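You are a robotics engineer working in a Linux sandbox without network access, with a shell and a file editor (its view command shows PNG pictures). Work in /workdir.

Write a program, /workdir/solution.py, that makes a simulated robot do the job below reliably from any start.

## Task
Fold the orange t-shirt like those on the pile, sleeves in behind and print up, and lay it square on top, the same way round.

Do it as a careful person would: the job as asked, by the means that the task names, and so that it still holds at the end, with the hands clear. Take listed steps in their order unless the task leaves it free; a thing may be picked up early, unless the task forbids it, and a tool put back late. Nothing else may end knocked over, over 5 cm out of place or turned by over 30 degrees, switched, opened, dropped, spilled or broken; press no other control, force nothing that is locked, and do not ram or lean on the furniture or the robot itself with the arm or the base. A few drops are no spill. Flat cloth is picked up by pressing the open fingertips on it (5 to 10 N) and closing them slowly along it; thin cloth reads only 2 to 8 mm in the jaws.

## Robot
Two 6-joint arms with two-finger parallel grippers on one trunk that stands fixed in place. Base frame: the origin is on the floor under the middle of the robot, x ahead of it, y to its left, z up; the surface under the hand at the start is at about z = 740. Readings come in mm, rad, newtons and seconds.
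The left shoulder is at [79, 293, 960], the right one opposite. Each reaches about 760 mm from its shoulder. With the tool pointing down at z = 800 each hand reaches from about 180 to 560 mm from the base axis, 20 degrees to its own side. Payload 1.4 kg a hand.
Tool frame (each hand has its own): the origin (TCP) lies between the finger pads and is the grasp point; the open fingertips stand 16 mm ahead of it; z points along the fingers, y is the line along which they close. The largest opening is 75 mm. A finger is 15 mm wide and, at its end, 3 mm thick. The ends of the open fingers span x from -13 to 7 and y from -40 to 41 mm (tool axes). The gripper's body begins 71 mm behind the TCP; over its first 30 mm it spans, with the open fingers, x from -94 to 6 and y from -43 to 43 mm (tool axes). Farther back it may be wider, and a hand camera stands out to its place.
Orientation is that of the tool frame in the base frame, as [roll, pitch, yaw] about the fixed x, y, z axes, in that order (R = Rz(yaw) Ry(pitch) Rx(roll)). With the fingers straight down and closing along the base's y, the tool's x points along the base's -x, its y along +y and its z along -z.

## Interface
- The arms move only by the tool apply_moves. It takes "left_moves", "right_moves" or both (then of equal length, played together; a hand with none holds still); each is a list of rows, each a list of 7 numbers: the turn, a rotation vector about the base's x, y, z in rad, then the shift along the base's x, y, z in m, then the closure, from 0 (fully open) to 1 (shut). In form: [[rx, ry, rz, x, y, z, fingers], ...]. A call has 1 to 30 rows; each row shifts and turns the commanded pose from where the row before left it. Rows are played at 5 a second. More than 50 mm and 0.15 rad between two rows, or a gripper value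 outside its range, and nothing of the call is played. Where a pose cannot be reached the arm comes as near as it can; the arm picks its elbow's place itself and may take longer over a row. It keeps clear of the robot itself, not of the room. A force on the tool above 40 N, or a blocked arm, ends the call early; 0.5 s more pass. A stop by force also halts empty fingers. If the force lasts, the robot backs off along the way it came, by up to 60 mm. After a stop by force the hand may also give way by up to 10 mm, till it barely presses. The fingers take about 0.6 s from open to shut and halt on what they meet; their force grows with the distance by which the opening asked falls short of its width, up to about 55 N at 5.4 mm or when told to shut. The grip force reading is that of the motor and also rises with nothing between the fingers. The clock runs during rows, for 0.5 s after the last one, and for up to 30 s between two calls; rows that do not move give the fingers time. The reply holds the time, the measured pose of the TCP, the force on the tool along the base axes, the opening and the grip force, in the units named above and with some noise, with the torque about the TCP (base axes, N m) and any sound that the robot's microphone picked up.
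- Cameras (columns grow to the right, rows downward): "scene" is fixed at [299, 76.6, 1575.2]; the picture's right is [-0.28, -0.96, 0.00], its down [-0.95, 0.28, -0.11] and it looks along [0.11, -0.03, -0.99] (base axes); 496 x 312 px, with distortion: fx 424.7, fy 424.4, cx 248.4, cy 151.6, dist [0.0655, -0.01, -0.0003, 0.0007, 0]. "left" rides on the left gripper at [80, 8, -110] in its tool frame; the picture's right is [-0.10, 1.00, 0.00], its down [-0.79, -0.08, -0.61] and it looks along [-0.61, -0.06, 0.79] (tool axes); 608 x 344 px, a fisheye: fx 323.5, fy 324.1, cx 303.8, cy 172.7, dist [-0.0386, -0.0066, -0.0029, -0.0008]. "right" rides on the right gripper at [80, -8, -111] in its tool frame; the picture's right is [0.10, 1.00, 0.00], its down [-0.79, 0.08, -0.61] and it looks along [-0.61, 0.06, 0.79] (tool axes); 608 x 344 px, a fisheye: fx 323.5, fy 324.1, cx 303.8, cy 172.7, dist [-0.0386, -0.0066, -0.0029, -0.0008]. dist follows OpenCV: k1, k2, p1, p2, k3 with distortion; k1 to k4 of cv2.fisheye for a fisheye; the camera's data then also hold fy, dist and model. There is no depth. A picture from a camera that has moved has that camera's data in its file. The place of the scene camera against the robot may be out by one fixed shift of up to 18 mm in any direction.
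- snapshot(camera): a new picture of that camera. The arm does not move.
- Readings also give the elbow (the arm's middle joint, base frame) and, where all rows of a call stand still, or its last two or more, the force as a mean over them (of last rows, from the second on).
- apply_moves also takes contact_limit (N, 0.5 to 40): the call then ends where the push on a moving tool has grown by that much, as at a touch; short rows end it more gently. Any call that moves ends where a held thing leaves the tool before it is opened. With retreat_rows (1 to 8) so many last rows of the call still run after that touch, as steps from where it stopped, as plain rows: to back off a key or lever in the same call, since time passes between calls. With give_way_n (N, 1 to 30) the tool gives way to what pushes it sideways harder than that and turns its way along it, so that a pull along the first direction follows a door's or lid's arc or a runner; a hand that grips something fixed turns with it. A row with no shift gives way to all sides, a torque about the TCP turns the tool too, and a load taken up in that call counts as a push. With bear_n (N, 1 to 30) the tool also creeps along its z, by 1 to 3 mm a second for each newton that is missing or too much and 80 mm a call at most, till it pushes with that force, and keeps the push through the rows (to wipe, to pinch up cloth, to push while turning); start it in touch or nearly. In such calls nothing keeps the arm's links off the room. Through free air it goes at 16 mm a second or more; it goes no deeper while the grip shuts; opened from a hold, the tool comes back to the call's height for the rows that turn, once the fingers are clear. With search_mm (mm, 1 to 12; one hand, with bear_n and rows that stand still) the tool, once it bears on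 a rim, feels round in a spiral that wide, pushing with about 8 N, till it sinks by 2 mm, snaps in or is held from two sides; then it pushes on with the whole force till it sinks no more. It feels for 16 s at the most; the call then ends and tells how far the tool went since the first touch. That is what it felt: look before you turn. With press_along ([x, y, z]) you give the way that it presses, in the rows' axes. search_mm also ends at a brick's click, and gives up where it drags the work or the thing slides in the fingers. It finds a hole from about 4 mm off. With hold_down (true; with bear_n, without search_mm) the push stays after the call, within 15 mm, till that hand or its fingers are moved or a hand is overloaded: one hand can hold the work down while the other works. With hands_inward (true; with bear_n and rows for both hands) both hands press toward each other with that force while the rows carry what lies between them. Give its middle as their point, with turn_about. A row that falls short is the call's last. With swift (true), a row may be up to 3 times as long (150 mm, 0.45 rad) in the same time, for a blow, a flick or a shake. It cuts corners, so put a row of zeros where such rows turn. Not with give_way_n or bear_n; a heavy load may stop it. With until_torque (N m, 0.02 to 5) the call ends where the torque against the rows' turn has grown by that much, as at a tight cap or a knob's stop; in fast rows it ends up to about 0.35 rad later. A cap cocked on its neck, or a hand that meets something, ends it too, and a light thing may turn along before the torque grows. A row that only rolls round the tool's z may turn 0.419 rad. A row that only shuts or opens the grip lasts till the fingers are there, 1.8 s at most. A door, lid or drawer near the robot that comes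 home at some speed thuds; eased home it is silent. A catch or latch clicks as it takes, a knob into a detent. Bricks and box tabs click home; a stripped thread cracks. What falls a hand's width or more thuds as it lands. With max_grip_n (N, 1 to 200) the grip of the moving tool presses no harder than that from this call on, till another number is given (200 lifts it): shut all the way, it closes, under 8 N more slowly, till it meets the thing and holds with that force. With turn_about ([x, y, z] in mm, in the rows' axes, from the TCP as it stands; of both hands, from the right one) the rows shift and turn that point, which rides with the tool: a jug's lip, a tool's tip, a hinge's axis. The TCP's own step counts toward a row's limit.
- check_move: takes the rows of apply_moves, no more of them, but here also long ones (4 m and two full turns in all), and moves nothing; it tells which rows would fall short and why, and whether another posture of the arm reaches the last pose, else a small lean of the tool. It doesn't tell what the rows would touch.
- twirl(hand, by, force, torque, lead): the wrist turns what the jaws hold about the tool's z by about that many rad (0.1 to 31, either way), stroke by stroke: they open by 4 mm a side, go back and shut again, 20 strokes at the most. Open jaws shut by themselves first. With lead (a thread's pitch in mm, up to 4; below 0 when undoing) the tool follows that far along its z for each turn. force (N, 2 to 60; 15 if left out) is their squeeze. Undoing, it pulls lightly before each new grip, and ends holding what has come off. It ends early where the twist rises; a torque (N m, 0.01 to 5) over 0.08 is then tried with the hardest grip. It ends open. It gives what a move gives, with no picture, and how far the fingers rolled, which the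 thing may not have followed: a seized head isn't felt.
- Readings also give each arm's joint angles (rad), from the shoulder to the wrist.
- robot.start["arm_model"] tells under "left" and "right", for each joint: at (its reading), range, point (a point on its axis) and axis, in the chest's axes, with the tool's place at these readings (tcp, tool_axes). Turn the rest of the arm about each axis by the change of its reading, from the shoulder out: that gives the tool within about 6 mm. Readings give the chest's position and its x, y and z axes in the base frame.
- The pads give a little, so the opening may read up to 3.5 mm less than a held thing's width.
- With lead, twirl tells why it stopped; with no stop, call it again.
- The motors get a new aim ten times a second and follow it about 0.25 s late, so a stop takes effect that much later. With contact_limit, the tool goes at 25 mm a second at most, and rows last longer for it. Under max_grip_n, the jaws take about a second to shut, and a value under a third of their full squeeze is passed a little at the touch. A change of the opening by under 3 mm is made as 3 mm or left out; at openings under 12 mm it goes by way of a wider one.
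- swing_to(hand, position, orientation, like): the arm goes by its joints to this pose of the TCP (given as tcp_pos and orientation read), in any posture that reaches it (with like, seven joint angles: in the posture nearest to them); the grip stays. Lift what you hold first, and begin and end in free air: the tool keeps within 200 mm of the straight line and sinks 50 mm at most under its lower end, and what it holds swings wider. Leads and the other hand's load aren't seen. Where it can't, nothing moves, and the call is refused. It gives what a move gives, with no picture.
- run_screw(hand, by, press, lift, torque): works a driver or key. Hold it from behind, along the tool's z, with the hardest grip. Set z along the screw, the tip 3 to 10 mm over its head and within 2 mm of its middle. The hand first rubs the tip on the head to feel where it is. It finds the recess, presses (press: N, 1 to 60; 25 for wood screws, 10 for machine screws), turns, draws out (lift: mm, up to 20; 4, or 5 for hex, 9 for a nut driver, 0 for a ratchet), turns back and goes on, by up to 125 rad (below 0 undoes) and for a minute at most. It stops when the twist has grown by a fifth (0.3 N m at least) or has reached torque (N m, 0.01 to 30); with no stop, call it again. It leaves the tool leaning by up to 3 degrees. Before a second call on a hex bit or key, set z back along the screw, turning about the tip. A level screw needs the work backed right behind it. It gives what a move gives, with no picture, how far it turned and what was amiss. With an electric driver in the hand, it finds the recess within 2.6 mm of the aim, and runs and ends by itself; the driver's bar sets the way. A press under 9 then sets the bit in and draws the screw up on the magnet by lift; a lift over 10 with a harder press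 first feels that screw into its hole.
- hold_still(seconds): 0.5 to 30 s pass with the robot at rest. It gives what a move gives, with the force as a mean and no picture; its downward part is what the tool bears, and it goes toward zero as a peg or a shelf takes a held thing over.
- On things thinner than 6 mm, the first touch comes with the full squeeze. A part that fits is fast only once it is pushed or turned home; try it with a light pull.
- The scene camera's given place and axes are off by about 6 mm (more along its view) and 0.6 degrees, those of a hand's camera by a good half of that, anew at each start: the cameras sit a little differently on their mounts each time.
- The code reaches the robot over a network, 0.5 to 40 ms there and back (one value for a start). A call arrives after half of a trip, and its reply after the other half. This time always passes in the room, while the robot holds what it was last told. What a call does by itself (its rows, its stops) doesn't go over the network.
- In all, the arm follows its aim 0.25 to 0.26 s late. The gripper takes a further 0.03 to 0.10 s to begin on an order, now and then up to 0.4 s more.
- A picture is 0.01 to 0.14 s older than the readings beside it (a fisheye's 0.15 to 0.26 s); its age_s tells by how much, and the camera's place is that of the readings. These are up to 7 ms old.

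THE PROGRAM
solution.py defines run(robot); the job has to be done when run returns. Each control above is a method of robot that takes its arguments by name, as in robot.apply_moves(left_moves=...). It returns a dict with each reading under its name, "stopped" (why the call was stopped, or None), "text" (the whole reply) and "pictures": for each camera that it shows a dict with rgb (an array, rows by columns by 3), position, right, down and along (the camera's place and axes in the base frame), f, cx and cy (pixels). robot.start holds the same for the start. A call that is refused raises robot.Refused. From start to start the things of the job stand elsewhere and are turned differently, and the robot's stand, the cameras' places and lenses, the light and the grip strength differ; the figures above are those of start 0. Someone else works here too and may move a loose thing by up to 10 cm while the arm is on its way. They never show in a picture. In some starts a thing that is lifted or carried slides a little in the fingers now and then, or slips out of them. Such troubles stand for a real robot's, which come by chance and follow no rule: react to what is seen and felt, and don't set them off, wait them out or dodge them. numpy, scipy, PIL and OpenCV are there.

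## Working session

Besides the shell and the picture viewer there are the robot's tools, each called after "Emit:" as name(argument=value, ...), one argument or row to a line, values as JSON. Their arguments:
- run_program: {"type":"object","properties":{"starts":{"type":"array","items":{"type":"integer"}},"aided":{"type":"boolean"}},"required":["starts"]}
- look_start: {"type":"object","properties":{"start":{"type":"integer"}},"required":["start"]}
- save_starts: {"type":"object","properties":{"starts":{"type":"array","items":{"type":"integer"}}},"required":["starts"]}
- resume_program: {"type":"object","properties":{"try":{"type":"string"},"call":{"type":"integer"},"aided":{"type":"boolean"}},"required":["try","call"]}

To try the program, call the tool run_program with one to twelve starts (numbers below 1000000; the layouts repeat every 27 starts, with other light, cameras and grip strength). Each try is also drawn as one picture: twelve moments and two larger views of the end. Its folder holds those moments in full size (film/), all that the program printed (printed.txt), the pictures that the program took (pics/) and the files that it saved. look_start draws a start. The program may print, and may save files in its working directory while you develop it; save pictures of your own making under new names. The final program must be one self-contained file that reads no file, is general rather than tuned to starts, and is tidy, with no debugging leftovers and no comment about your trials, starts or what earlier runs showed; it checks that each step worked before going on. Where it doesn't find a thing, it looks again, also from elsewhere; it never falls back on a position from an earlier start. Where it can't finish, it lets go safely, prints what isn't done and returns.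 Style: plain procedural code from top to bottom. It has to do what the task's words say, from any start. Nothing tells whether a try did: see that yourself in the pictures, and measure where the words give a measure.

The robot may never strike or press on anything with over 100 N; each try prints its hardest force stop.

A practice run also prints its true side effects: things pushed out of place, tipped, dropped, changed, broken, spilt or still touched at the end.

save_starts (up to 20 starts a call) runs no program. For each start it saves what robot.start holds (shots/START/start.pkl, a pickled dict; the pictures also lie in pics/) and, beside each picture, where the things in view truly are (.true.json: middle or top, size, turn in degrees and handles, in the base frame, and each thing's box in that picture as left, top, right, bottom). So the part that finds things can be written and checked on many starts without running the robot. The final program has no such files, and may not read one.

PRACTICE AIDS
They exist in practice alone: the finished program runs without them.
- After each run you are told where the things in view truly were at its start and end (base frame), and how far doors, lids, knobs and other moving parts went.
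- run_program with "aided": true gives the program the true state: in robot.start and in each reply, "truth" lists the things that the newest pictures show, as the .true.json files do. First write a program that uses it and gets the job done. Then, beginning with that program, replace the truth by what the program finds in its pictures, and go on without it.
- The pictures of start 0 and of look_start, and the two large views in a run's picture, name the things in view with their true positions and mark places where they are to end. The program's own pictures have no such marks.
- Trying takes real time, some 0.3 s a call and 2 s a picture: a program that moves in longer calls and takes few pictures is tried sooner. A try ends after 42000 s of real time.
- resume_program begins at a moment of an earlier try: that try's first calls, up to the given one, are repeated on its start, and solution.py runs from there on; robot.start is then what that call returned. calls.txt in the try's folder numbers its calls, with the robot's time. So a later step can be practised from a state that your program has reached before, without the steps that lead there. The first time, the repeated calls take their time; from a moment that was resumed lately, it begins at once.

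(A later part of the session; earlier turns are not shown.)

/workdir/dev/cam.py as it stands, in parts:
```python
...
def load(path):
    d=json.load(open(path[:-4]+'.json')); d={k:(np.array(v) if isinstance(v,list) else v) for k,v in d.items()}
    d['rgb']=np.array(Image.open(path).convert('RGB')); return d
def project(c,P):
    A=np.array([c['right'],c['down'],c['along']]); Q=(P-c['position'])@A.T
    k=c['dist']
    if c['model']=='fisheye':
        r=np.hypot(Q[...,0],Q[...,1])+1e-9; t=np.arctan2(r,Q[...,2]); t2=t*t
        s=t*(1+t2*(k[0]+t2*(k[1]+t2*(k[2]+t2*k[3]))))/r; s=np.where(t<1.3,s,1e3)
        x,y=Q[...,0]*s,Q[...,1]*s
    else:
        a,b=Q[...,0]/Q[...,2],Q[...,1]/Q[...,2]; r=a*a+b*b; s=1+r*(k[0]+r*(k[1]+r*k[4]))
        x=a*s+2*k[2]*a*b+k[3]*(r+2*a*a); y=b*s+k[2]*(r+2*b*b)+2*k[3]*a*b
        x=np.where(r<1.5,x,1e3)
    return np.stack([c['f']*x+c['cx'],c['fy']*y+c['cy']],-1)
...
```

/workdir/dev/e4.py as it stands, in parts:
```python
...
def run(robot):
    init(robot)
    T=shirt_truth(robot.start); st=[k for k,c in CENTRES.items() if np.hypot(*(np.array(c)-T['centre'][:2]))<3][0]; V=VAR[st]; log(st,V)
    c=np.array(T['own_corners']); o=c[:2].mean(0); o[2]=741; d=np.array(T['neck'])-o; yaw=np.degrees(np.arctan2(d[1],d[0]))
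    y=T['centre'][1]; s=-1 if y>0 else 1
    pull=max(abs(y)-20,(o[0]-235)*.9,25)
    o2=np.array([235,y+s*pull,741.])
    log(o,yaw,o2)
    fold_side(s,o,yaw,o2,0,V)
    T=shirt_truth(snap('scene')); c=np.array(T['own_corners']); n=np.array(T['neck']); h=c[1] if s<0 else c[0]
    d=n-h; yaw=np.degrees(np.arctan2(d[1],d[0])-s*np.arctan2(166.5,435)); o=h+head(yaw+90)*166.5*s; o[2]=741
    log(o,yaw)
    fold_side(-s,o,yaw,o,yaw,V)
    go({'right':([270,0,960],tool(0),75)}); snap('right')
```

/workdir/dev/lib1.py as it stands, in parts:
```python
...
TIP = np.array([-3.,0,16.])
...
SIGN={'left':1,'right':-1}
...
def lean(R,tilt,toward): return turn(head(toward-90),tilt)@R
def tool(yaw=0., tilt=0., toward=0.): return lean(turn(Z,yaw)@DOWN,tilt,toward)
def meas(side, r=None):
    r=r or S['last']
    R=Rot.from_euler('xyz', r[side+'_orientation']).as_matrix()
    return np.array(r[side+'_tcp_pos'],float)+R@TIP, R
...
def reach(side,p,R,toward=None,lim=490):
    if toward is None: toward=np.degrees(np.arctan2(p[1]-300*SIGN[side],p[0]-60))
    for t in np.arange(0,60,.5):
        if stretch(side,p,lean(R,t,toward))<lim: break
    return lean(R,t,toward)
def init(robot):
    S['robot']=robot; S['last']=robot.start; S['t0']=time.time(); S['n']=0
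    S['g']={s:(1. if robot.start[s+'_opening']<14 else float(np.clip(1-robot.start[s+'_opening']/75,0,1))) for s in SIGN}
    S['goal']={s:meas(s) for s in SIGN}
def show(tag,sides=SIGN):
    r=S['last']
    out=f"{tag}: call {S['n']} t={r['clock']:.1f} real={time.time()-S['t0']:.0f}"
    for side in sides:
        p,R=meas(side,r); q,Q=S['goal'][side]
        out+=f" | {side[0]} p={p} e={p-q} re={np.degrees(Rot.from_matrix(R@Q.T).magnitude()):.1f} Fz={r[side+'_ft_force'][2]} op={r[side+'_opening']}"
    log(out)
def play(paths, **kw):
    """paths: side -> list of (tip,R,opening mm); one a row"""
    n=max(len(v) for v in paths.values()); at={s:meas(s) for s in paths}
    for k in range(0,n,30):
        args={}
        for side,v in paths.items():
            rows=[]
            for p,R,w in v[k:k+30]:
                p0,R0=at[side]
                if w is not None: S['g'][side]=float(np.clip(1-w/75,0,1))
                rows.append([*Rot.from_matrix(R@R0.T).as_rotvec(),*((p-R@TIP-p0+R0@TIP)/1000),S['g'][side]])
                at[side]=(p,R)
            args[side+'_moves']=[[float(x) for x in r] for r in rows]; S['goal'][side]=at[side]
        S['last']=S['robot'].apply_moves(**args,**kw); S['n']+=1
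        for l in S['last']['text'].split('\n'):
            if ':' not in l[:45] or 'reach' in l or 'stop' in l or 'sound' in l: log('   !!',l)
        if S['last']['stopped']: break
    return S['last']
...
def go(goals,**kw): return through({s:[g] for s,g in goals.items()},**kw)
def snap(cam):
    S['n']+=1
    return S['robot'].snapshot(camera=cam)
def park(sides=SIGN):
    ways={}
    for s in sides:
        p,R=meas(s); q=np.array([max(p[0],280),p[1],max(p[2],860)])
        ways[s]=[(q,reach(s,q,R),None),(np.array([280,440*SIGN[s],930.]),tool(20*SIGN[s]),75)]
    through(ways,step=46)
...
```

View /workdir/tmp/m.png

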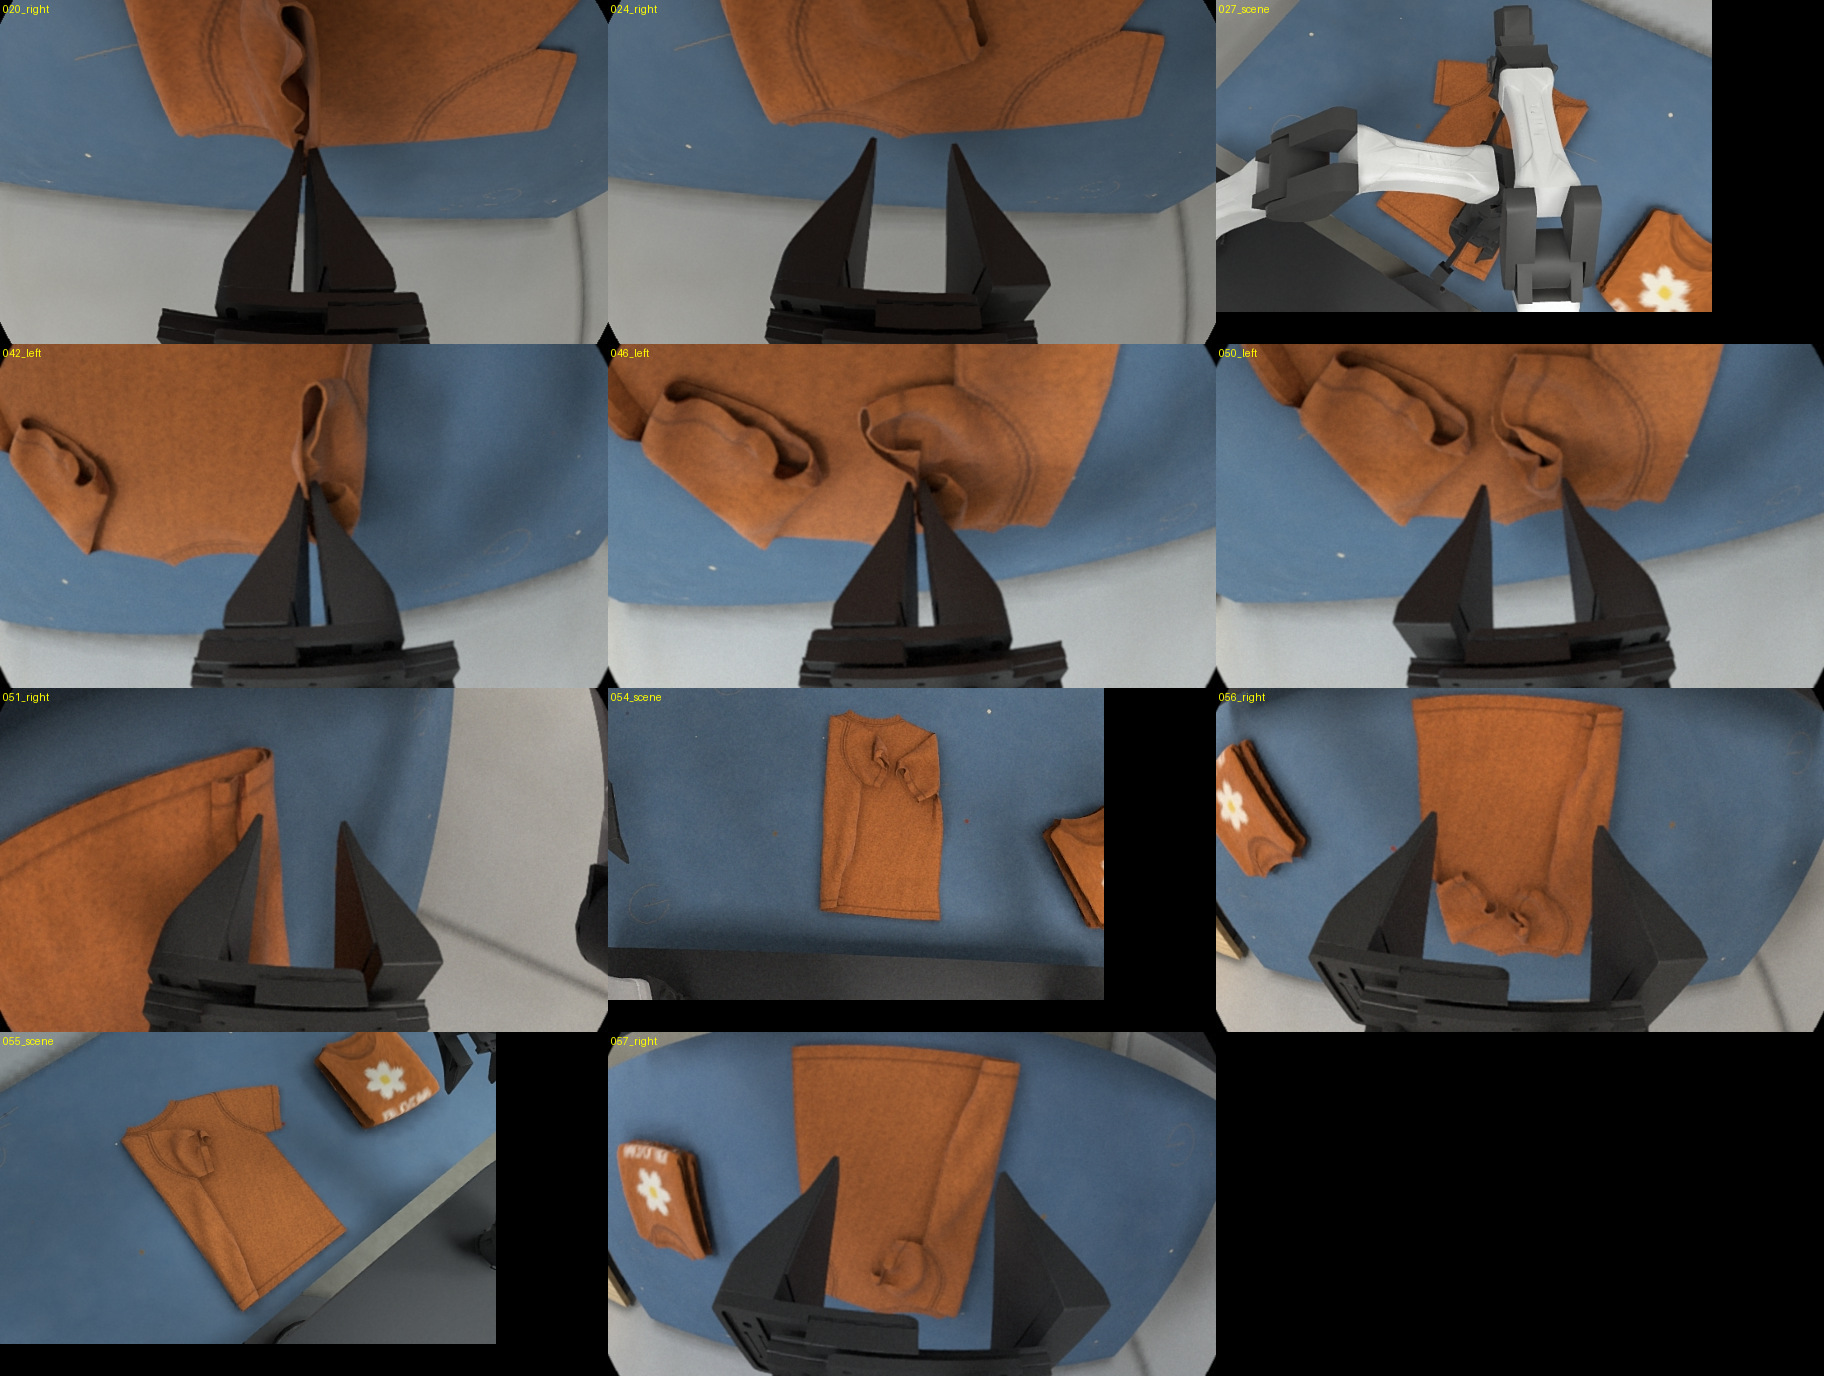

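```bash
cd /workdir/dev; cat > vis.py <<'EOF'
import numpy as np, cv2
from scipy.spatial.transform import Rotation as Rot
from scipy import ndimage
def colours(rgb):
    im=cv2.GaussianBlur(rgb.astype(np.float32),(0,0),0.7)+4
    r,g,b=im[...,0],im[...,1],im[...,2]
    orange=(r>1.3*g)&(r>1.6*b)&(r>45)
    blue=(b>1.2*r)&(b>30)
    return im,orange,blue
def rays(c,uv):
    K=np.array([[c['f'],0,c['cx']],[0,c['fy'],c['cy']],[0,0,1.]]); uv=np.asarray(uv,np.float64).reshape(-1,1,2)
    if c['model']=='fisheye': n=cv2.fisheye.undistortPoints(uv,K,np.array(c['dist'],float))
    else: n=cv2.undistortPoints(uv,K,np.array(c['dist'],float))
    d=np.c_[n[:,0],np.ones(len(n))]
    return d/np.linalg.norm(d,axis=1)[:,None]
def edges(c,every=3):
    im,orange,blue=colours(c['rgb'])
    o=cv2.morphologyEx(orange.astype(np.uint8),cv2.MORPH_OPEN,np.ones((3,3),np.uint8))
    sm=cv2.GaussianBlur(o.astype(np.float32),(0,0),2); gy,gx=np.gradient(sm)
    cs=[k[::every,0] for k in cv2.findContours(o,cv2.RETR_EXTERNAL,cv2.CHAIN_APPROX_NONE)[0] if len(k)>40]
    if not cs: return np.zeros((0,2)),np.zeros((0,2))
    p=np.vstack(cs); n=-np.c_[gx[p[:,1],p[:,0]],gy[p[:,1],p[:,0]]]; n/=np.linalg.norm(n,axis=1)[:,None]+1e-9
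    t=np.arange(-4,5.1,.5); q=p[:,None]+t[None,:,None]*n[:,None]
    h,w=o.shape; ok=(q.min((1,2))>1)&(q[...,0].max(1)<w-2)&(q[...,1].max(1)<h-2)
    at=lambda a:ndimage.map_coordinates(a.astype(np.float32),[q[...,1],q[...,0]],order=1)
    ok&=(at(blue)[:,-3:].min(1)>.5)&(at(orange)[:,:3].min(1)>.5)
    s=at(im[...,0]-im[...,2]); s=(s-s[:,-3:].mean(1)[:,None])/np.maximum(s[:,:3].mean(1)-s[:,-3:].mean(1),1)[:,None]
    off=t[0]-.25+.5*np.clip(s,0,1).sum(1)
    return (p+off[:,None]*n)[ok],n[ok]
def axes(c): return np.array([c['right'],c['down'],c['along']]).T
def ground(d,pos,A,z):
    w=d@A.T; return pos[:2]+w[:,:2]*((z-pos[2])/np.minimum(w[:,2],-.05))[:,None]
def polydist(P,poly):
    a=poly; e=np.roll(poly,-1,0)-a; L=(e*e).sum(1)
    d=P[:,None]-a; t=np.clip((d*e).sum(2)/L,0,1); r=d-t[...,None]*e; D=(r*r).sum(2); k=D.argmin(1); i=np.arange(len(P))
    return np.sqrt(D[i,k])*np.sign(d[i,k,0]*e[k,1]-d[i,k,1]*e[k,0]),k
def outline(h):
    h=np.array(h,float).reshape(-1,2); return np.vstack([h*[1,-1],h[::-1]])
HALF=[(0,167),(257,167),(247,205),(340,256),(395,166),(436,72),(450,55),(436,22)]
def local(P,pose):
    c,s=np.cos(pose[2]),np.sin(pose[2]); d=P-pose[:2]; return np.c_[d[:,0]*c+d[:,1]*s,-d[:,0]*s+d[:,1]*c]
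def truepose(t):
    c=np.array(t['own_corners'])[:,:2]; n=np.array(t['neck'][:2]); M=np.array([[0,-166.6],[0,166.6],[347,252.5],[347,-252.5],[434.5,0]])
    P=np.vstack([c,n]); a=P-P.mean(0); b=M-M.mean(0); th=np.arctan2((b[:,0]*a[:,1]-b[:,1]*a[:,0]).sum(),(a*b).sum())
    R=np.array([[np.cos(th),-np.sin(th)],[np.sin(th),np.cos(th)]]); return np.r_[P.mean(0)-R@M.mean(0),th]
EOF
cat > fit1.py <<'EOF'
from vis import *; from cam import load; import json,glob
from scipy.optimize import least_squares
from PIL import Image
np.set_printoptions(precision=1,suppress=True,linewidth=200)
poly=outline(HALF); canvas=np.zeros((1100,1200,3),np.uint8)
def fit(path,st):
    c=load(path); T=truepose(json.load(open(f'../shots/{st}/pics/000_scene.true.json'))['things'][0])
    uv,n=edges(c); d=rays(c,uv); A=axes(c); pos=c['position']
    def P(x,d): return local(ground(d,pos+x[:3],Rot.from_rotvec(np.radians(x[3:])).as_matrix()@A,742),T)
    d=d[abs(polydist(P(np.zeros(6),d),poly)[0])<55]
    x=np.zeros(6)
    for fs in (10,3,1):
        r=least_squares(lambda x:np.r_[polydist(P(x,d),poly)[0],x[:3]/10,x[3:]/3],x,loss='cauchy',f_scale=fs); x=r.x
    cov=np.sqrt(np.diag(np.linalg.inv(r.jac.T@r.jac)))
    for p in P(x,d): cv2.circle(canvas,(int(600-2*p[1]),int(1000-2*p[0])),1,(255,255,0) if 'scene' in path else (0,255,255))
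    # fingertip error
    off=''
    if 'scene' not in path:
        tip=A@(np.array([[-.1*(1 if 'left' in path else -1),1,0],[-.79,-.08*(1 if 'left' in path else -1),-.61],[-.61,-.06*(1 if 'left' in path else -1),.79]])@np.array([-80,0,126.]))
        off=x[:3]+np.cross(np.radians(x[3:]),tip)
    print(path[-30:],len(d),x,'sd',cov,'res %.1f'%np.median(abs(r.fun)),'tip',off)
for st in (5,8,13):
    for p in sorted(glob.glob(f'../runs/004_start{st}/pics/*.png')):
        if p[-13:-10] in('009','011'): continue
        fit(p,st)
for st in (0,1,2,3,4,6,7):
    for k in('left','right'): fit(f'../shots/{st}/pics/000_{k}.png',st)
cv2.polylines(canvas,[np.c_[600-2*poly[:,1],1000-2*poly[:,0]].astype(np.int32)],True,(255,0,0))
Image.fromarray(canvas[50:1050]).save('../tmp/m.png')
EOF
python3 fit1.py
```

```text
s/004_start5/pics/000_left.png 270 [-7.8  5.6 -1.5 -0.2 -1.6 -0.7] sd [0.4 0.6 0.7 0.1 0.1 0.1] res 0.2 tip [-4.3  4.2  0.7]
/004_start5/pics/000_right.png 224 [ -5.5 -12.3  -0.4   1.4  -1.1   4.5] sd [0.3 1.  0.7 0.1 0.1 0.1] res 0.1 tip [-3.3 -2.8  1.1]
/004_start5/pics/000_scene.png 122 [-6.7  6.6 20.3  0.6  0.7  0.1] sd [1.5 6.3 1.4 0.4 0.1 0.1] res 0.1 tip 
/004_start5/pics/002_scene.png 250 [-1.3 12.9 21.   0.2  1.   0.1] sd [1.5 3.2 1.1 0.2 0.1 0.1] res 0.3 tip 
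/004_start5/pics/004_right.png 183 [ -3.7 -13.1  -5.8   0.6  -1.5   3.9] sd [0.8 0.4 0.8 0.1 0.1 0.1] res 0.4 tip [-0.2 -6.2 -3.6]
/004_start5/pics/006_right.png 165 [ -1.  -10.5   1.7   0.5  -1.3   5.1] sd [0.6 0.4 0.7 0.  0.  0.1] res 0.5 tip [ 1.9 -2.2  3.5]
/004_start5/pics/014_right.png 232 [ 0.4 -8.  -0.1  1.1 -0.5  3.2] sd [0.5 0.9 0.5 0.1 0.1 0.1] res 0.3 tip [-0.3 -1.2  1.1]
/004_start5/pics/016_right.png 220 [ 0.8 -6.9  2.4  0.9 -0.4  4.3] sd [0.5 1.  0.6 0.1 0.1 0.1] res 0.3 tip [-0.7  0.7  3.3]
s/004_start8/pics/000_left.png 191 [11.3 10.6  9.4  3.3  4.5  1.3] sd [1.3 1.  0.4 0.1 0.1 0.1] res 0.1 tip [ 1.6 19.7  3.1]
/004_start8/pics/000_right.png 217 [-5.7  4.1 -6.   1.2 -1.  -5.3] sd [0.7 0.7 0.6 0.1 0.1 0.1] res 0.2 tip [-3.4 -0.6 -4.6]
/004_start8/pics/000_scene.png 108 [ 1.6  0.2 14.   0.4 -0.  -0.2] sd [2.8 7.5 1.8 0.5 0.2 0.1] res 0.1 tip 
/004_start8/pics/002_scene.png 258 [10.7  4.6 15.5  0.1  0.6 -0.2] sd [2.  3.8 1.1 0.3 0.1 0.1] res 0.4 tip 
/004_start8/pics/004_right.png 105 [ -9.6  18.6 -11.6   0.4  -2.6  -6.7] sd [2.1 1.  1.7 0.1 0.2 0.1] res 0.6 tip [-4.   9.9 -7.9]
/004_start8/pics/006_right.png 92 [ -2.8  35.  -17.3   0.4  -2.7  -6.9] sd [1.8 6.4 5.5 0.1 0.4 0.5] res 0.3 tip [  3.   26.1 -13.4]
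/004_start8/pics/014_right.png 185 [-3.9  8.8 -1.   0.6 -0.3 -5.7] sd [1.  1.2 1.  0.2 0.1 0.1] res 0.4 tip [-0.2  2.6 -0.3]
/004_start8/pics/016_right.png 180 [-7.5  2.4 -6.1  1.4 -0.6 -5.2] sd [0.9 0.9 0.7 0.1 0.1 0.1] res 0.3 tip [-3.3 -1.4 -4.6]
/004_start13/pics/000_left.png 234 [11.3 12.1 -1.   1.7  1.1 -1.1] sd [0.8 0.5 0.7 0.1 0.1 0.1] res 0.3 tip [ 8.9 14.4 -2.5]
004_start13/pics/000_right.png 210 [-4.4 -8.   8.   0.7  1.8  1.1] sd [1.3 0.8 0.5 0.1 0.1 0.1] res 0.4 tip [-8.3 -5.   5.4]
004_start13/pics/000_scene.png 188 [ 13.1 -12.8  16.1   2.1   1.2  -0.3] sd [1.8 4.4 1.1 0.3 0.1 0.1] res 0.2 tip 
004_start13/pics/002_scene.png 261 [11.5  1.8 13.3  1.1  1.1 -0.4] sd [2.  3.9 1.2 0.3 0.1 0.1] res 0.4 tip 
004_start13/pics/004_right.png 192 [ 0.3 -9.6  0.8  2.6  1.1  0.2] sd [1.8 0.5 0.9 0.1 0.1 0.1] res 0.4 tip [-2.2 -3.8 -0.9]
004_start13/pics/006_right.png 285 [ 4.6 -6.1  8.1  2.8  1.8  1.5] sd [0.3 0.3 0.5 0.1 0.  0.1] res 0.2 tip [0.7 2.1 5.6]
004_start13/pics/014_right.png 209 [ 2.8 -9.4  4.1 -0.6  1.9 -0.1] sd [1.4 1.1 0.6 0.1 0.1 0.1] res 0.5 tip [ -1.4 -10.9   1.2]
004_start13/pics/016_right.png 185 [ -0.6 -12.1   7.3  -0.6   1.9   1.3] sd [1.4 1.1 0.6 0.1 0.1 0.1] res 0.4 tip [ -5.5 -11.8   4.4]
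../shots/0/pics/000_left.png 247 [-7.   6.3  4.   1.5 -0.3 -0.3] sd [0.7 0.5 0.8 0.1 0.1 0.1] res 0.2 tip [-6.4  9.1  4.4]
../shots/0/pics/000_right.png 262 [ 1.  -3.4 -6.3 -0.6 -1.3 -1.4] sd [0.3 0.9 0.5 0.1 0.1 0.1] res 0.2 tip [ 4.  -6.7 -4.4]
../shots/1/pics/000_left.png 226 [-3.9  6.8 -0.4  0.3 -0.2  0.3] sd [1.  0.8 0.8 0.1 0.1 0.1] res 0.3 tip [-3.4  7.9 -0.1]
../shots/1/pics/000_right.png 208 [-10.9   3.8  -3.3   0.5  -1.9  -1.7] sd [1.2 0.9 0.5 0.1 0.1 0.1] res 0.4 tip [-6.7  2.5 -0.6]
../shots/2/pics/000_left.png 200 [ 1.6  6.7  1.2 -1.7  2.   1.3] sd [1.  0.7 0.7 0.1 0.1 0.1] res 0.2 tip [-2.7  4.8 -1.6]
../shots/2/pics/000_right.png 301 [ 5.1 -5.3 -7.9 -0.1 -0.8  2.6] sd [0.3 0.7 0.7 0.1 0.1 0.1] res 0.2 tip [ 6.9 -1.9 -6.7]
../shots/3/pics/000_left.png 276 [ 5.9 10.4 11.1  1.5  2.2  1. ] sd [0.4 1.  0.6 0.1 0.1 0.1] res 0.2 tip [ 1.1 15.2  8. ]
../shots/3/pics/000_right.png 228 [-6.2  2.3 -3.9 -1.2 -1.2 -1. ] sd [0.9 0.5 0.6 0.1 0.1 0.1] res 0.2 tip [-3.5 -1.8 -2.2]
../shots/4/pics/000_left.png 204 [-6.4  2.3  3.3 -1.5 -0.9 -1.7] sd [1.4 0.8 0.6 0.1 0.1 0.1] res 0.4 tip [-4.4 -3.4  4.6]
../shots/4/pics/000_right.png 210 [ 5.8  3.7  1.2 -1.3  3.4 -5.4] sd [1.2 0.7 0.6 0.1 0.1 0.1] res 0.3 tip [-1.5 -6.8 -3.7]
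../shots/6/pics/000_left.png 205 [ 4.3 -1.  13.6 -0.9  2.5  3.3] sd [0.5 1.4 0.6 0.2 0.1 0.1] res 0.1 tip [-1.2  1.7 10. ]
../shots/6/pics/000_right.png 213 [-12.9  -0.4  -4.9   1.   -4.3   1. ] sd [1.4 0.5 0.6 0.1 0.1 0.1] res 0.4 tip [-3.3  3.2  1. ]
../shots/7/pics/000_left.png 188 [ 7.8 -1.2  8.2 -0.5  2.5  0.1] sd [0.4 1.7 0.4 0.2 0.1 0.1] res 0.1 tip [ 2.5 -2.   4.8]
../shots/7/pics/000_right.png 240 [-7.8 -3.8 -5.6  0.5 -1.  -0.5] sd [0.8 0.5 0.7 0.1 0.1 0.1] res 0.3 tip [-5.6 -3.4 -4.1]
```

View /workdir/tmp/m.png

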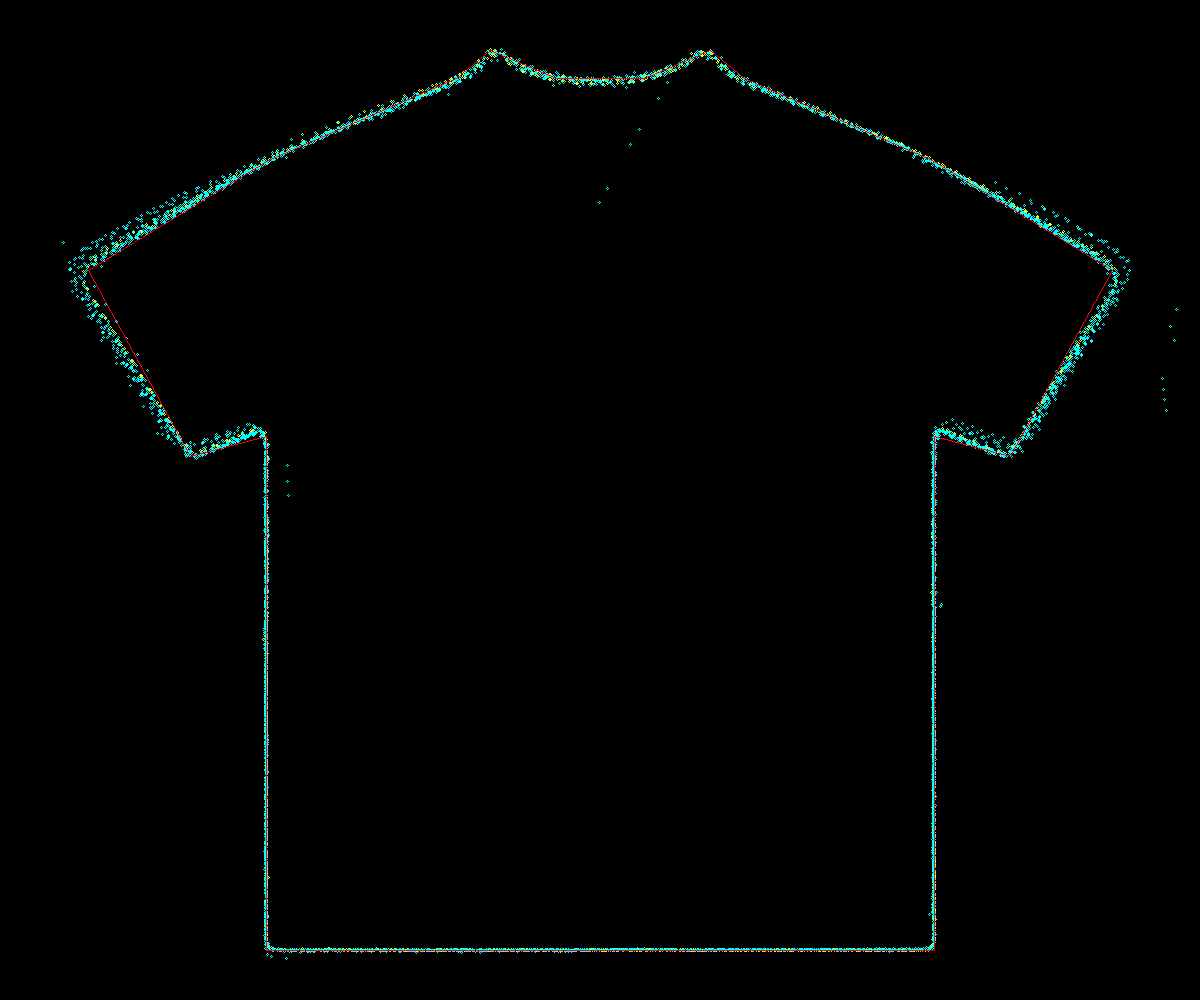

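```bash
cd /workdir/dev; sed -i "s/if ':' not in l\[:45\] or 'reach' in l or 'stop' in l or 'sound' in l: log/if 'joints allow' not in l and 'so far' not in l and (':' not in l[:45] or 'reach' in l or 'stop' in l or 'sound' in l): log/" lib1.py; cat > e5.py <<'EOF'
def rows_for(side,poses):
    p0,R0=meas(side); rows=[]
    for p,R in poses:
        p=np.array(p,float)
        rows.append([float(x) for x in [*Rot.from_matrix(R@R0.T).as_rotvec(),*((p-R@TIP-p0+R0@TIP)/1000),0.6]]); p0,R0=p,R
    return rows
def keep(cam,name,out):
    r=snap(cam); out[name]=dict(pic=r['pictures'][cam],read={k:v for k,v in r.items() if k not in('pictures','text')})
def run(robot):
    init(robot); out={}
    for c in('left','right','scene'): keep(c,c+'_start',out)
    park(); keep('scene','scene_park',out)
    for h in('left','right'):
        m=-SIGN[h]
        P=[(270,-330,930,45,0,0),(430,-250,900,90,15,270),(260,50,900,-10,0,0),(520,-150,900,100,15,0),(540,-240,800,0,15,0),(280,140,800,0,0,0),(260,-60,800,-75,22,90),(440,0,800,90,30,0),(430,30,950,-60,15,40)]
        if h=='right': P+=[(260,-420,980,0,5,0),(420,-330,960,-80,10,0),(420,-520,960,60,10,-30)]
        for i,(x,y,z,yaw,t,tw) in enumerate(P):
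            go({h:([x,y*m,z],tool(yaw*m,t,tw*m),75 if z>850 else 45)},step=46); go({h:(None,None,None)}); show(f'P{i}',[h]); keep(h,f'{h}_{i}',out)
        park([h])
    pickle.dump(out,open('cal.pkl','wb'))
    go({'left':([520,330,820],tool(0,15,0),30),'right':([280,0,800],tool(0,30,90),30)})
    rng=np.random.default_rng(int(robot.start['left_tcp_pos'][0])); o=[]
    for i in range(110):
        pn=np.array([rng.uniform(245,350),rng.uniform(0,170),rng.uniform(750,800)]); Rn=lean(tool(rng.uniform(-30,30),rng.uniform(-8,15),0),rng.choice([0,rng.uniform(0,55)]),90)
        Rn=reach('right',pn,Rn)
        x=rng.uniform(520,640); z=rng.uniform(750,860); Rf=reach('left',np.array([x,-60,z]),tool(rng.uniform(-30,20),rng.uniform(-10,25),-90),0)
        t=robot.check_move(right_moves=rows_for('right',[(pn,Rn)]*3),left_moves=rows_for('left',[([520,330,820],tool(0,15,0)),([x,300,z],Rf),([x,-90,z],Rf)]))['text']
        o.append((pn,Rn,x,z,Rf,t))
    pickle.dump(o,open('arms.pkl','wb'))
EOF
cat lib1.py e5.py > ../solution.py
```

```text
(no output)
```

Emit:
run_program(
  starts=[0,1,3,4,5,6,8,9,11,13],
  aided=true,
)

```text
start 0: the program ran to its end; ended at 101 s after 181 calls; force stops 0; side effects: none; picture: runs/007_start0/film.png
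truly, at the start (base frame, mm): orange t-shirt middle [529.0, -1.0, 742.0], its own corners (two of the hem, then the upper outer ends) [[313.0, -188.0, 742.0], [284.0, 144.0, 742.0], [621.0, 260.0, 743.0], [666.0, -243.0, 743.0]], the middle of its top edge [731.0, 17.0, 742.0], 100% lying open
truly, at the end (base frame, mm): orange t-shirt middle [529.0, -1.0, 742.0], its own corners (two of the hem, then the upper outer ends) [[313.0, -188.0, 742.0], [284.0, 144.0, 742.0], [621.0, 260.0, 743.0], [666.0, -243.0, 743.0]], the middle of its top edge [731.0, 17.0, 742.0], 100% lying open

start 1: the program ran to its end; ended at 97 s after 181 calls; force stops 0; side effects: none; picture: runs/007_start1/film.png
truly, at the start (base frame, mm): orange t-shirt middle [456.0, -15.0, 742.0], its own corners (two of the hem, then the upper outer ends) [[227.0, -185.0, 742.0], [222.0, 148.0, 742.0], [567.0, 239.0, 743.0], [574.0, -266.0, 743.0]], the middle of its top edge [659.0, -12.0, 742.0], 100% lying open; folded orange t-shirt middle [452.0, -388.0, 771.0], turned -83.0 degrees; folded orange t-shirt middle [464.0, -379.0, 750.0], turned -86.0 degrees
truly, at the end (base frame, mm): orange t-shirt middle [456.0, -15.0, 742.0], its own corners (two of the hem, then the upper outer ends) [[227.0, -185.0, 742.0], [222.0, 148.0, 742.0], [567.0, 239.0, 743.0], [574.0, -266.0, 743.0]], the middle of its top edge [659.0, -12.0, 742.0], 100% lying open; folded orange t-shirt middle [464.0, -379.0, 750.0], turned -86.0 degrees; folded orange t-shirt middle [452.0, -388.0, 771.0], turned -83.0 degrees

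start 3: the program ran to its end; ended at 100 s after 181 calls; force stops 0; side effects: none; picture: runs/007_start3/film.png
truly, at the start (base frame, mm): orange t-shirt middle [475.0, -42.0, 742.0], its own corners (two of the hem, then the upper outer ends) [[223.0, -175.0, 742.0], [268.0, 155.0, 742.0], [623.0, 193.0, 743.0], [554.0, -307.0, 743.0]], the middle of its top edge [676.0, -69.0, 742.0], 100% lying open; folded orange t-shirt middle [448.0, -455.0, 771.0], turned -102.0 degrees; folded orange t-shirt middle [458.0, -456.0, 750.0], turned -105.0 degrees
truly, at the end (base frame, mm): orange t-shirt middle [475.0, -42.0, 742.0], its own corners (two of the hem, then the upper outer ends) [[223.0, -175.0, 742.0], [268.0, 155.0, 742.0], [623.0, 193.0, 743.0], [554.0, -307.0, 743.0]], the middle of its top edge [676.0, -69.0, 742.0], 100% lying open

start 4: the program ran to its end; ended at 104 s after 181 calls; force stops 0; side effects: none; picture: runs/007_start4/film.png
truly, at the start (base frame, mm): orange t-shirt middle [440.0, 63.0, 742.0], its own corners (two of the hem, then the upper outer ends) [[203.0, -96.0, 742.0], [214.0, 237.0, 742.0], [563.0, 312.0, 743.0], [547.0, -193.0, 743.0]], the middle of its top edge [643.0, 57.0, 742.0], 100% lying open; folded orange t-shirt middle [333.0, -307.0, 771.0], turned -114.0 degrees; folded orange t-shirt middle [342.0, -303.0, 750.0], turned -117.0 degrees
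truly, at the end (base frame, mm): orange t-shirt middle [440.0, 63.0, 742.0], its own corners (two of the hem, then the upper outer ends) [[203.0, -96.0, 742.0], [214.0, 237.0, 742.0], [563.0, 312.0, 743.0], [547.0, -193.0, 743.0]], the middle of its top edge [643.0, 57.0, 742.0], 100% lying open; folded orange t-shirt middle [333.0, -307.0, 771.0], turned -114.0 degrees; folded orange t-shirt middle [342.0, -303.0, 750.0], turned -117.0 degrees

start 5: the program ran to its end; ended at 100 s after 181 calls; force stops 0; side effects: none; picture: runs/007_start5/film.png
truly, at the start (base frame, mm): orange t-shirt middle [528.0, -52.0, 742.0], its own corners (two of the hem, then the upper outer ends) [[305.0, -229.0, 742.0], [289.0, 104.0, 742.0], [631.0, 206.0, 743.0], [655.0, -298.0, 743.0]], the middle of its top edge [731.0, -42.0, 742.0], 100% lying open
truly, at the end (base frame, mm): orange t-shirt middle [528.0, -52.0, 742.0], its own corners (two of the hem, then the upper outer ends) [[305.0, -229.0, 742.0], [289.0, 104.0, 742.0], [631.0, 206.0, 743.0], [655.0, -298.0, 743.0]], the middle of its top edge [731.0, -42.0, 742.0], 100% lying open

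start 6: the program ran to its end; ended at 99 s after 181 calls; force stops 0; side effects: none; picture: runs/007_start6/film.png
truly, at the start (base frame, mm): orange t-shirt middle [473.0, 43.0, 742.0], its own corners (two of the hem, then the upper outer ends) [[268.0, -156.0, 742.0], [220.0, 174.0, 742.0], [550.0, 309.0, 743.0], [624.0, -190.0, 743.0]], the middle of its top edge [674.0, 73.0, 742.0], 100% lying open; folded orange t-shirt middle [395.0, -462.0, 771.0], turned -58.0 degrees; folded orange t-shirt middle [401.0, -457.0, 750.0], turned -61.0 degrees
truly, at the end (base frame, mm): orange t-shirt middle [473.0, 43.0, 742.0], its own corners (two of the hem, then the upper outer ends) [[268.0, -156.0, 742.0], [220.0, 174.0, 742.0], [550.0, 309.0, 743.0], [624.0, -190.0, 743.0]], the middle of its top edge [674.0, 73.0, 742.0], 100% lying open

start 8: the program ran to its end; ended at 97 s after 181 calls; force stops 0; side effects: none; picture: runs/007_start8/film.png
truly, at the start (base frame, mm): orange t-shirt middle [449.0, 44.0, 742.0], its own corners (two of the hem, then the upper outer ends) [[194.0, -84.0, 742.0], [246.0, 245.0, 742.0], [602.0, 276.0, 743.0], [523.0, -223.0, 743.0]], the middle of its top edge [649.0, 13.0, 742.0], 100% lying open; folded orange t-shirt middle [354.0, -437.0, 771.0], turned -69.0 degrees
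truly, at the end (base frame, mm): orange t-shirt middle [449.0, 44.0, 742.0], its own corners (two of the hem, then the upper outer ends) [[194.0, -84.0, 742.0], [246.0, 245.0, 742.0], [602.0, 276.0, 743.0], [523.0, -223.0, 743.0]], the middle of its top edge [649.0, 13.0, 742.0], 100% lying open; folded orange t-shirt middle [362.0, -428.0, 750.0], turned -72.0 degrees; folded orange t-shirt middle [354.0, -437.0, 771.0], turned -69.0 degrees

start 9: the program ran to its end; ended at 103 s after 181 calls; force stops 0; side effects: none; picture: runs/007_start9/film.png
truly, at the start (base frame, mm): orange t-shirt middle [486.0, 3.0, 742.0], its own corners (two of the hem, then the upper outer ends) [[311.0, -223.0, 742.0], [217.0, 97.0, 742.0], [524.0, 277.0, 743.0], [668.0, -207.0, 743.0]], the middle of its top edge [680.0, 60.0, 742.0], 100% lying open; folded orange t-shirt middle [433.0, -415.0, 771.0], turned -73.0 degrees; folded orange t-shirt middle [442.0, -404.0, 750.0], turned -76.0 degrees
truly, at the end (base frame, mm): orange t-shirt middle [486.0, 3.0, 742.0], its own corners (two of the hem, then the upper outer ends) [[311.0, -223.0, 742.0], [217.0, 97.0, 742.0], [524.0, 277.0, 743.0], [668.0, -207.0, 743.0]], the middle of its top edge [680.0, 60.0, 742.0], 100% lying open; folded orange t-shirt middle [442.0, -404.0, 750.0], turned -76.0 degrees; folded orange t-shirt middle [433.0, -415.0, 771.0], turned -73.0 degrees

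start 11: the program ran to its end; ended at 102 s after 181 calls; force stops 0; side effects: none; picture: runs/007_start11/film.png
truly, at the start (base frame, mm): orange t-shirt middle [453.0, 130.0, 742.0], its own corners (two of the hem, then the upper outer ends) [[197.0, 4.0, 742.0], [252.0, 333.0, 742.0], [608.0, 360.0, 743.0], [524.0, -138.0, 743.0]], the middle of its top edge [653.0, 96.0, 742.0], 100% lying open; folded orange t-shirt middle [461.0, -357.0, 771.0], turned -104.0 degrees; folded orange t-shirt middle [470.0, -357.0, 750.0], turned -107.0 degrees
truly, at the end (base frame, mm): orange t-shirt middle [453.0, 130.0, 742.0], its own corners (two of the hem, then the upper outer ends) [[197.0, 4.0, 742.0], [252.0, 333.0, 742.0], [608.0, 360.0, 743.0], [524.0, -138.0, 743.0]], the middle of its top edge [653.0, 96.0, 742.0], 100% lying open; folded orange t-shirt middle [461.0, -357.0, 771.0], turned -104.0 degrees; folded orange t-shirt middle [470.0, -357.0, 750.0], turned -107.0 degrees

start 13: the program ran to its end; ended at 98 s after 181 calls; force stops 0; side effects: none; picture: runs/007_start13/film.png
truly, at the start (base frame, mm): orange t-shirt middle [438.0, -129.0, 742.0], its own corners (two of the hem, then the upper outer ends) [[251.0, -344.0, 742.0], [175.0, -19.0, 742.0], [492.0, 143.0, 743.0], [607.0, -348.0, 743.0]], the middle of its top edge [635.0, -82.0, 742.0], 100% lying open; folded orange t-shirt middle [382.0, -509.0, 771.0], turned -82.0 degrees; folded orange t-shirt middle [394.0, -499.0, 750.0], turned -85.0 degrees
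truly, at the end (base frame, mm): orange t-shirt middle [438.0, -129.0, 742.0], its own corners (two of the hem, then the upper outer ends) [[251.0, -344.0, 742.0], [175.0, -19.0, 742.0], [492.0, 143.0, 743.0], [607.0, -348.0, 743.0]], the middle of its top edge [635.0, -82.0, 742.0], 100% lying open
```

```bash
cd /workdir/runs; grep -ah '!!' 007_*/log.txt | cut -c1-150 | sed 's/[0-9.]\+/N/g' | sort | uniq -c | sort -rn | head; tail -3 007_start0/log.txt
```

```text
P9: call 62 t=83.6 real=164 | r p=[ 261.1 -418.6  984.1] e=[ 0.  -0.2  0.1] re=0.0 Fz=-1.1 op=75.0
P10: call 65 t=87.1 real=173 | r p=[ 414.6 -330.1  964.5] e=[0.  0.  0.1] re=0.0 Fz=-1.5 op=75.0
P11: call 68 t=92.2 real=183 | r p=[ 424.8 -518.6  954.4] e=[-0.1 -0.1 -0.1] re=0.1 Fz=0.6 op=75.0
```

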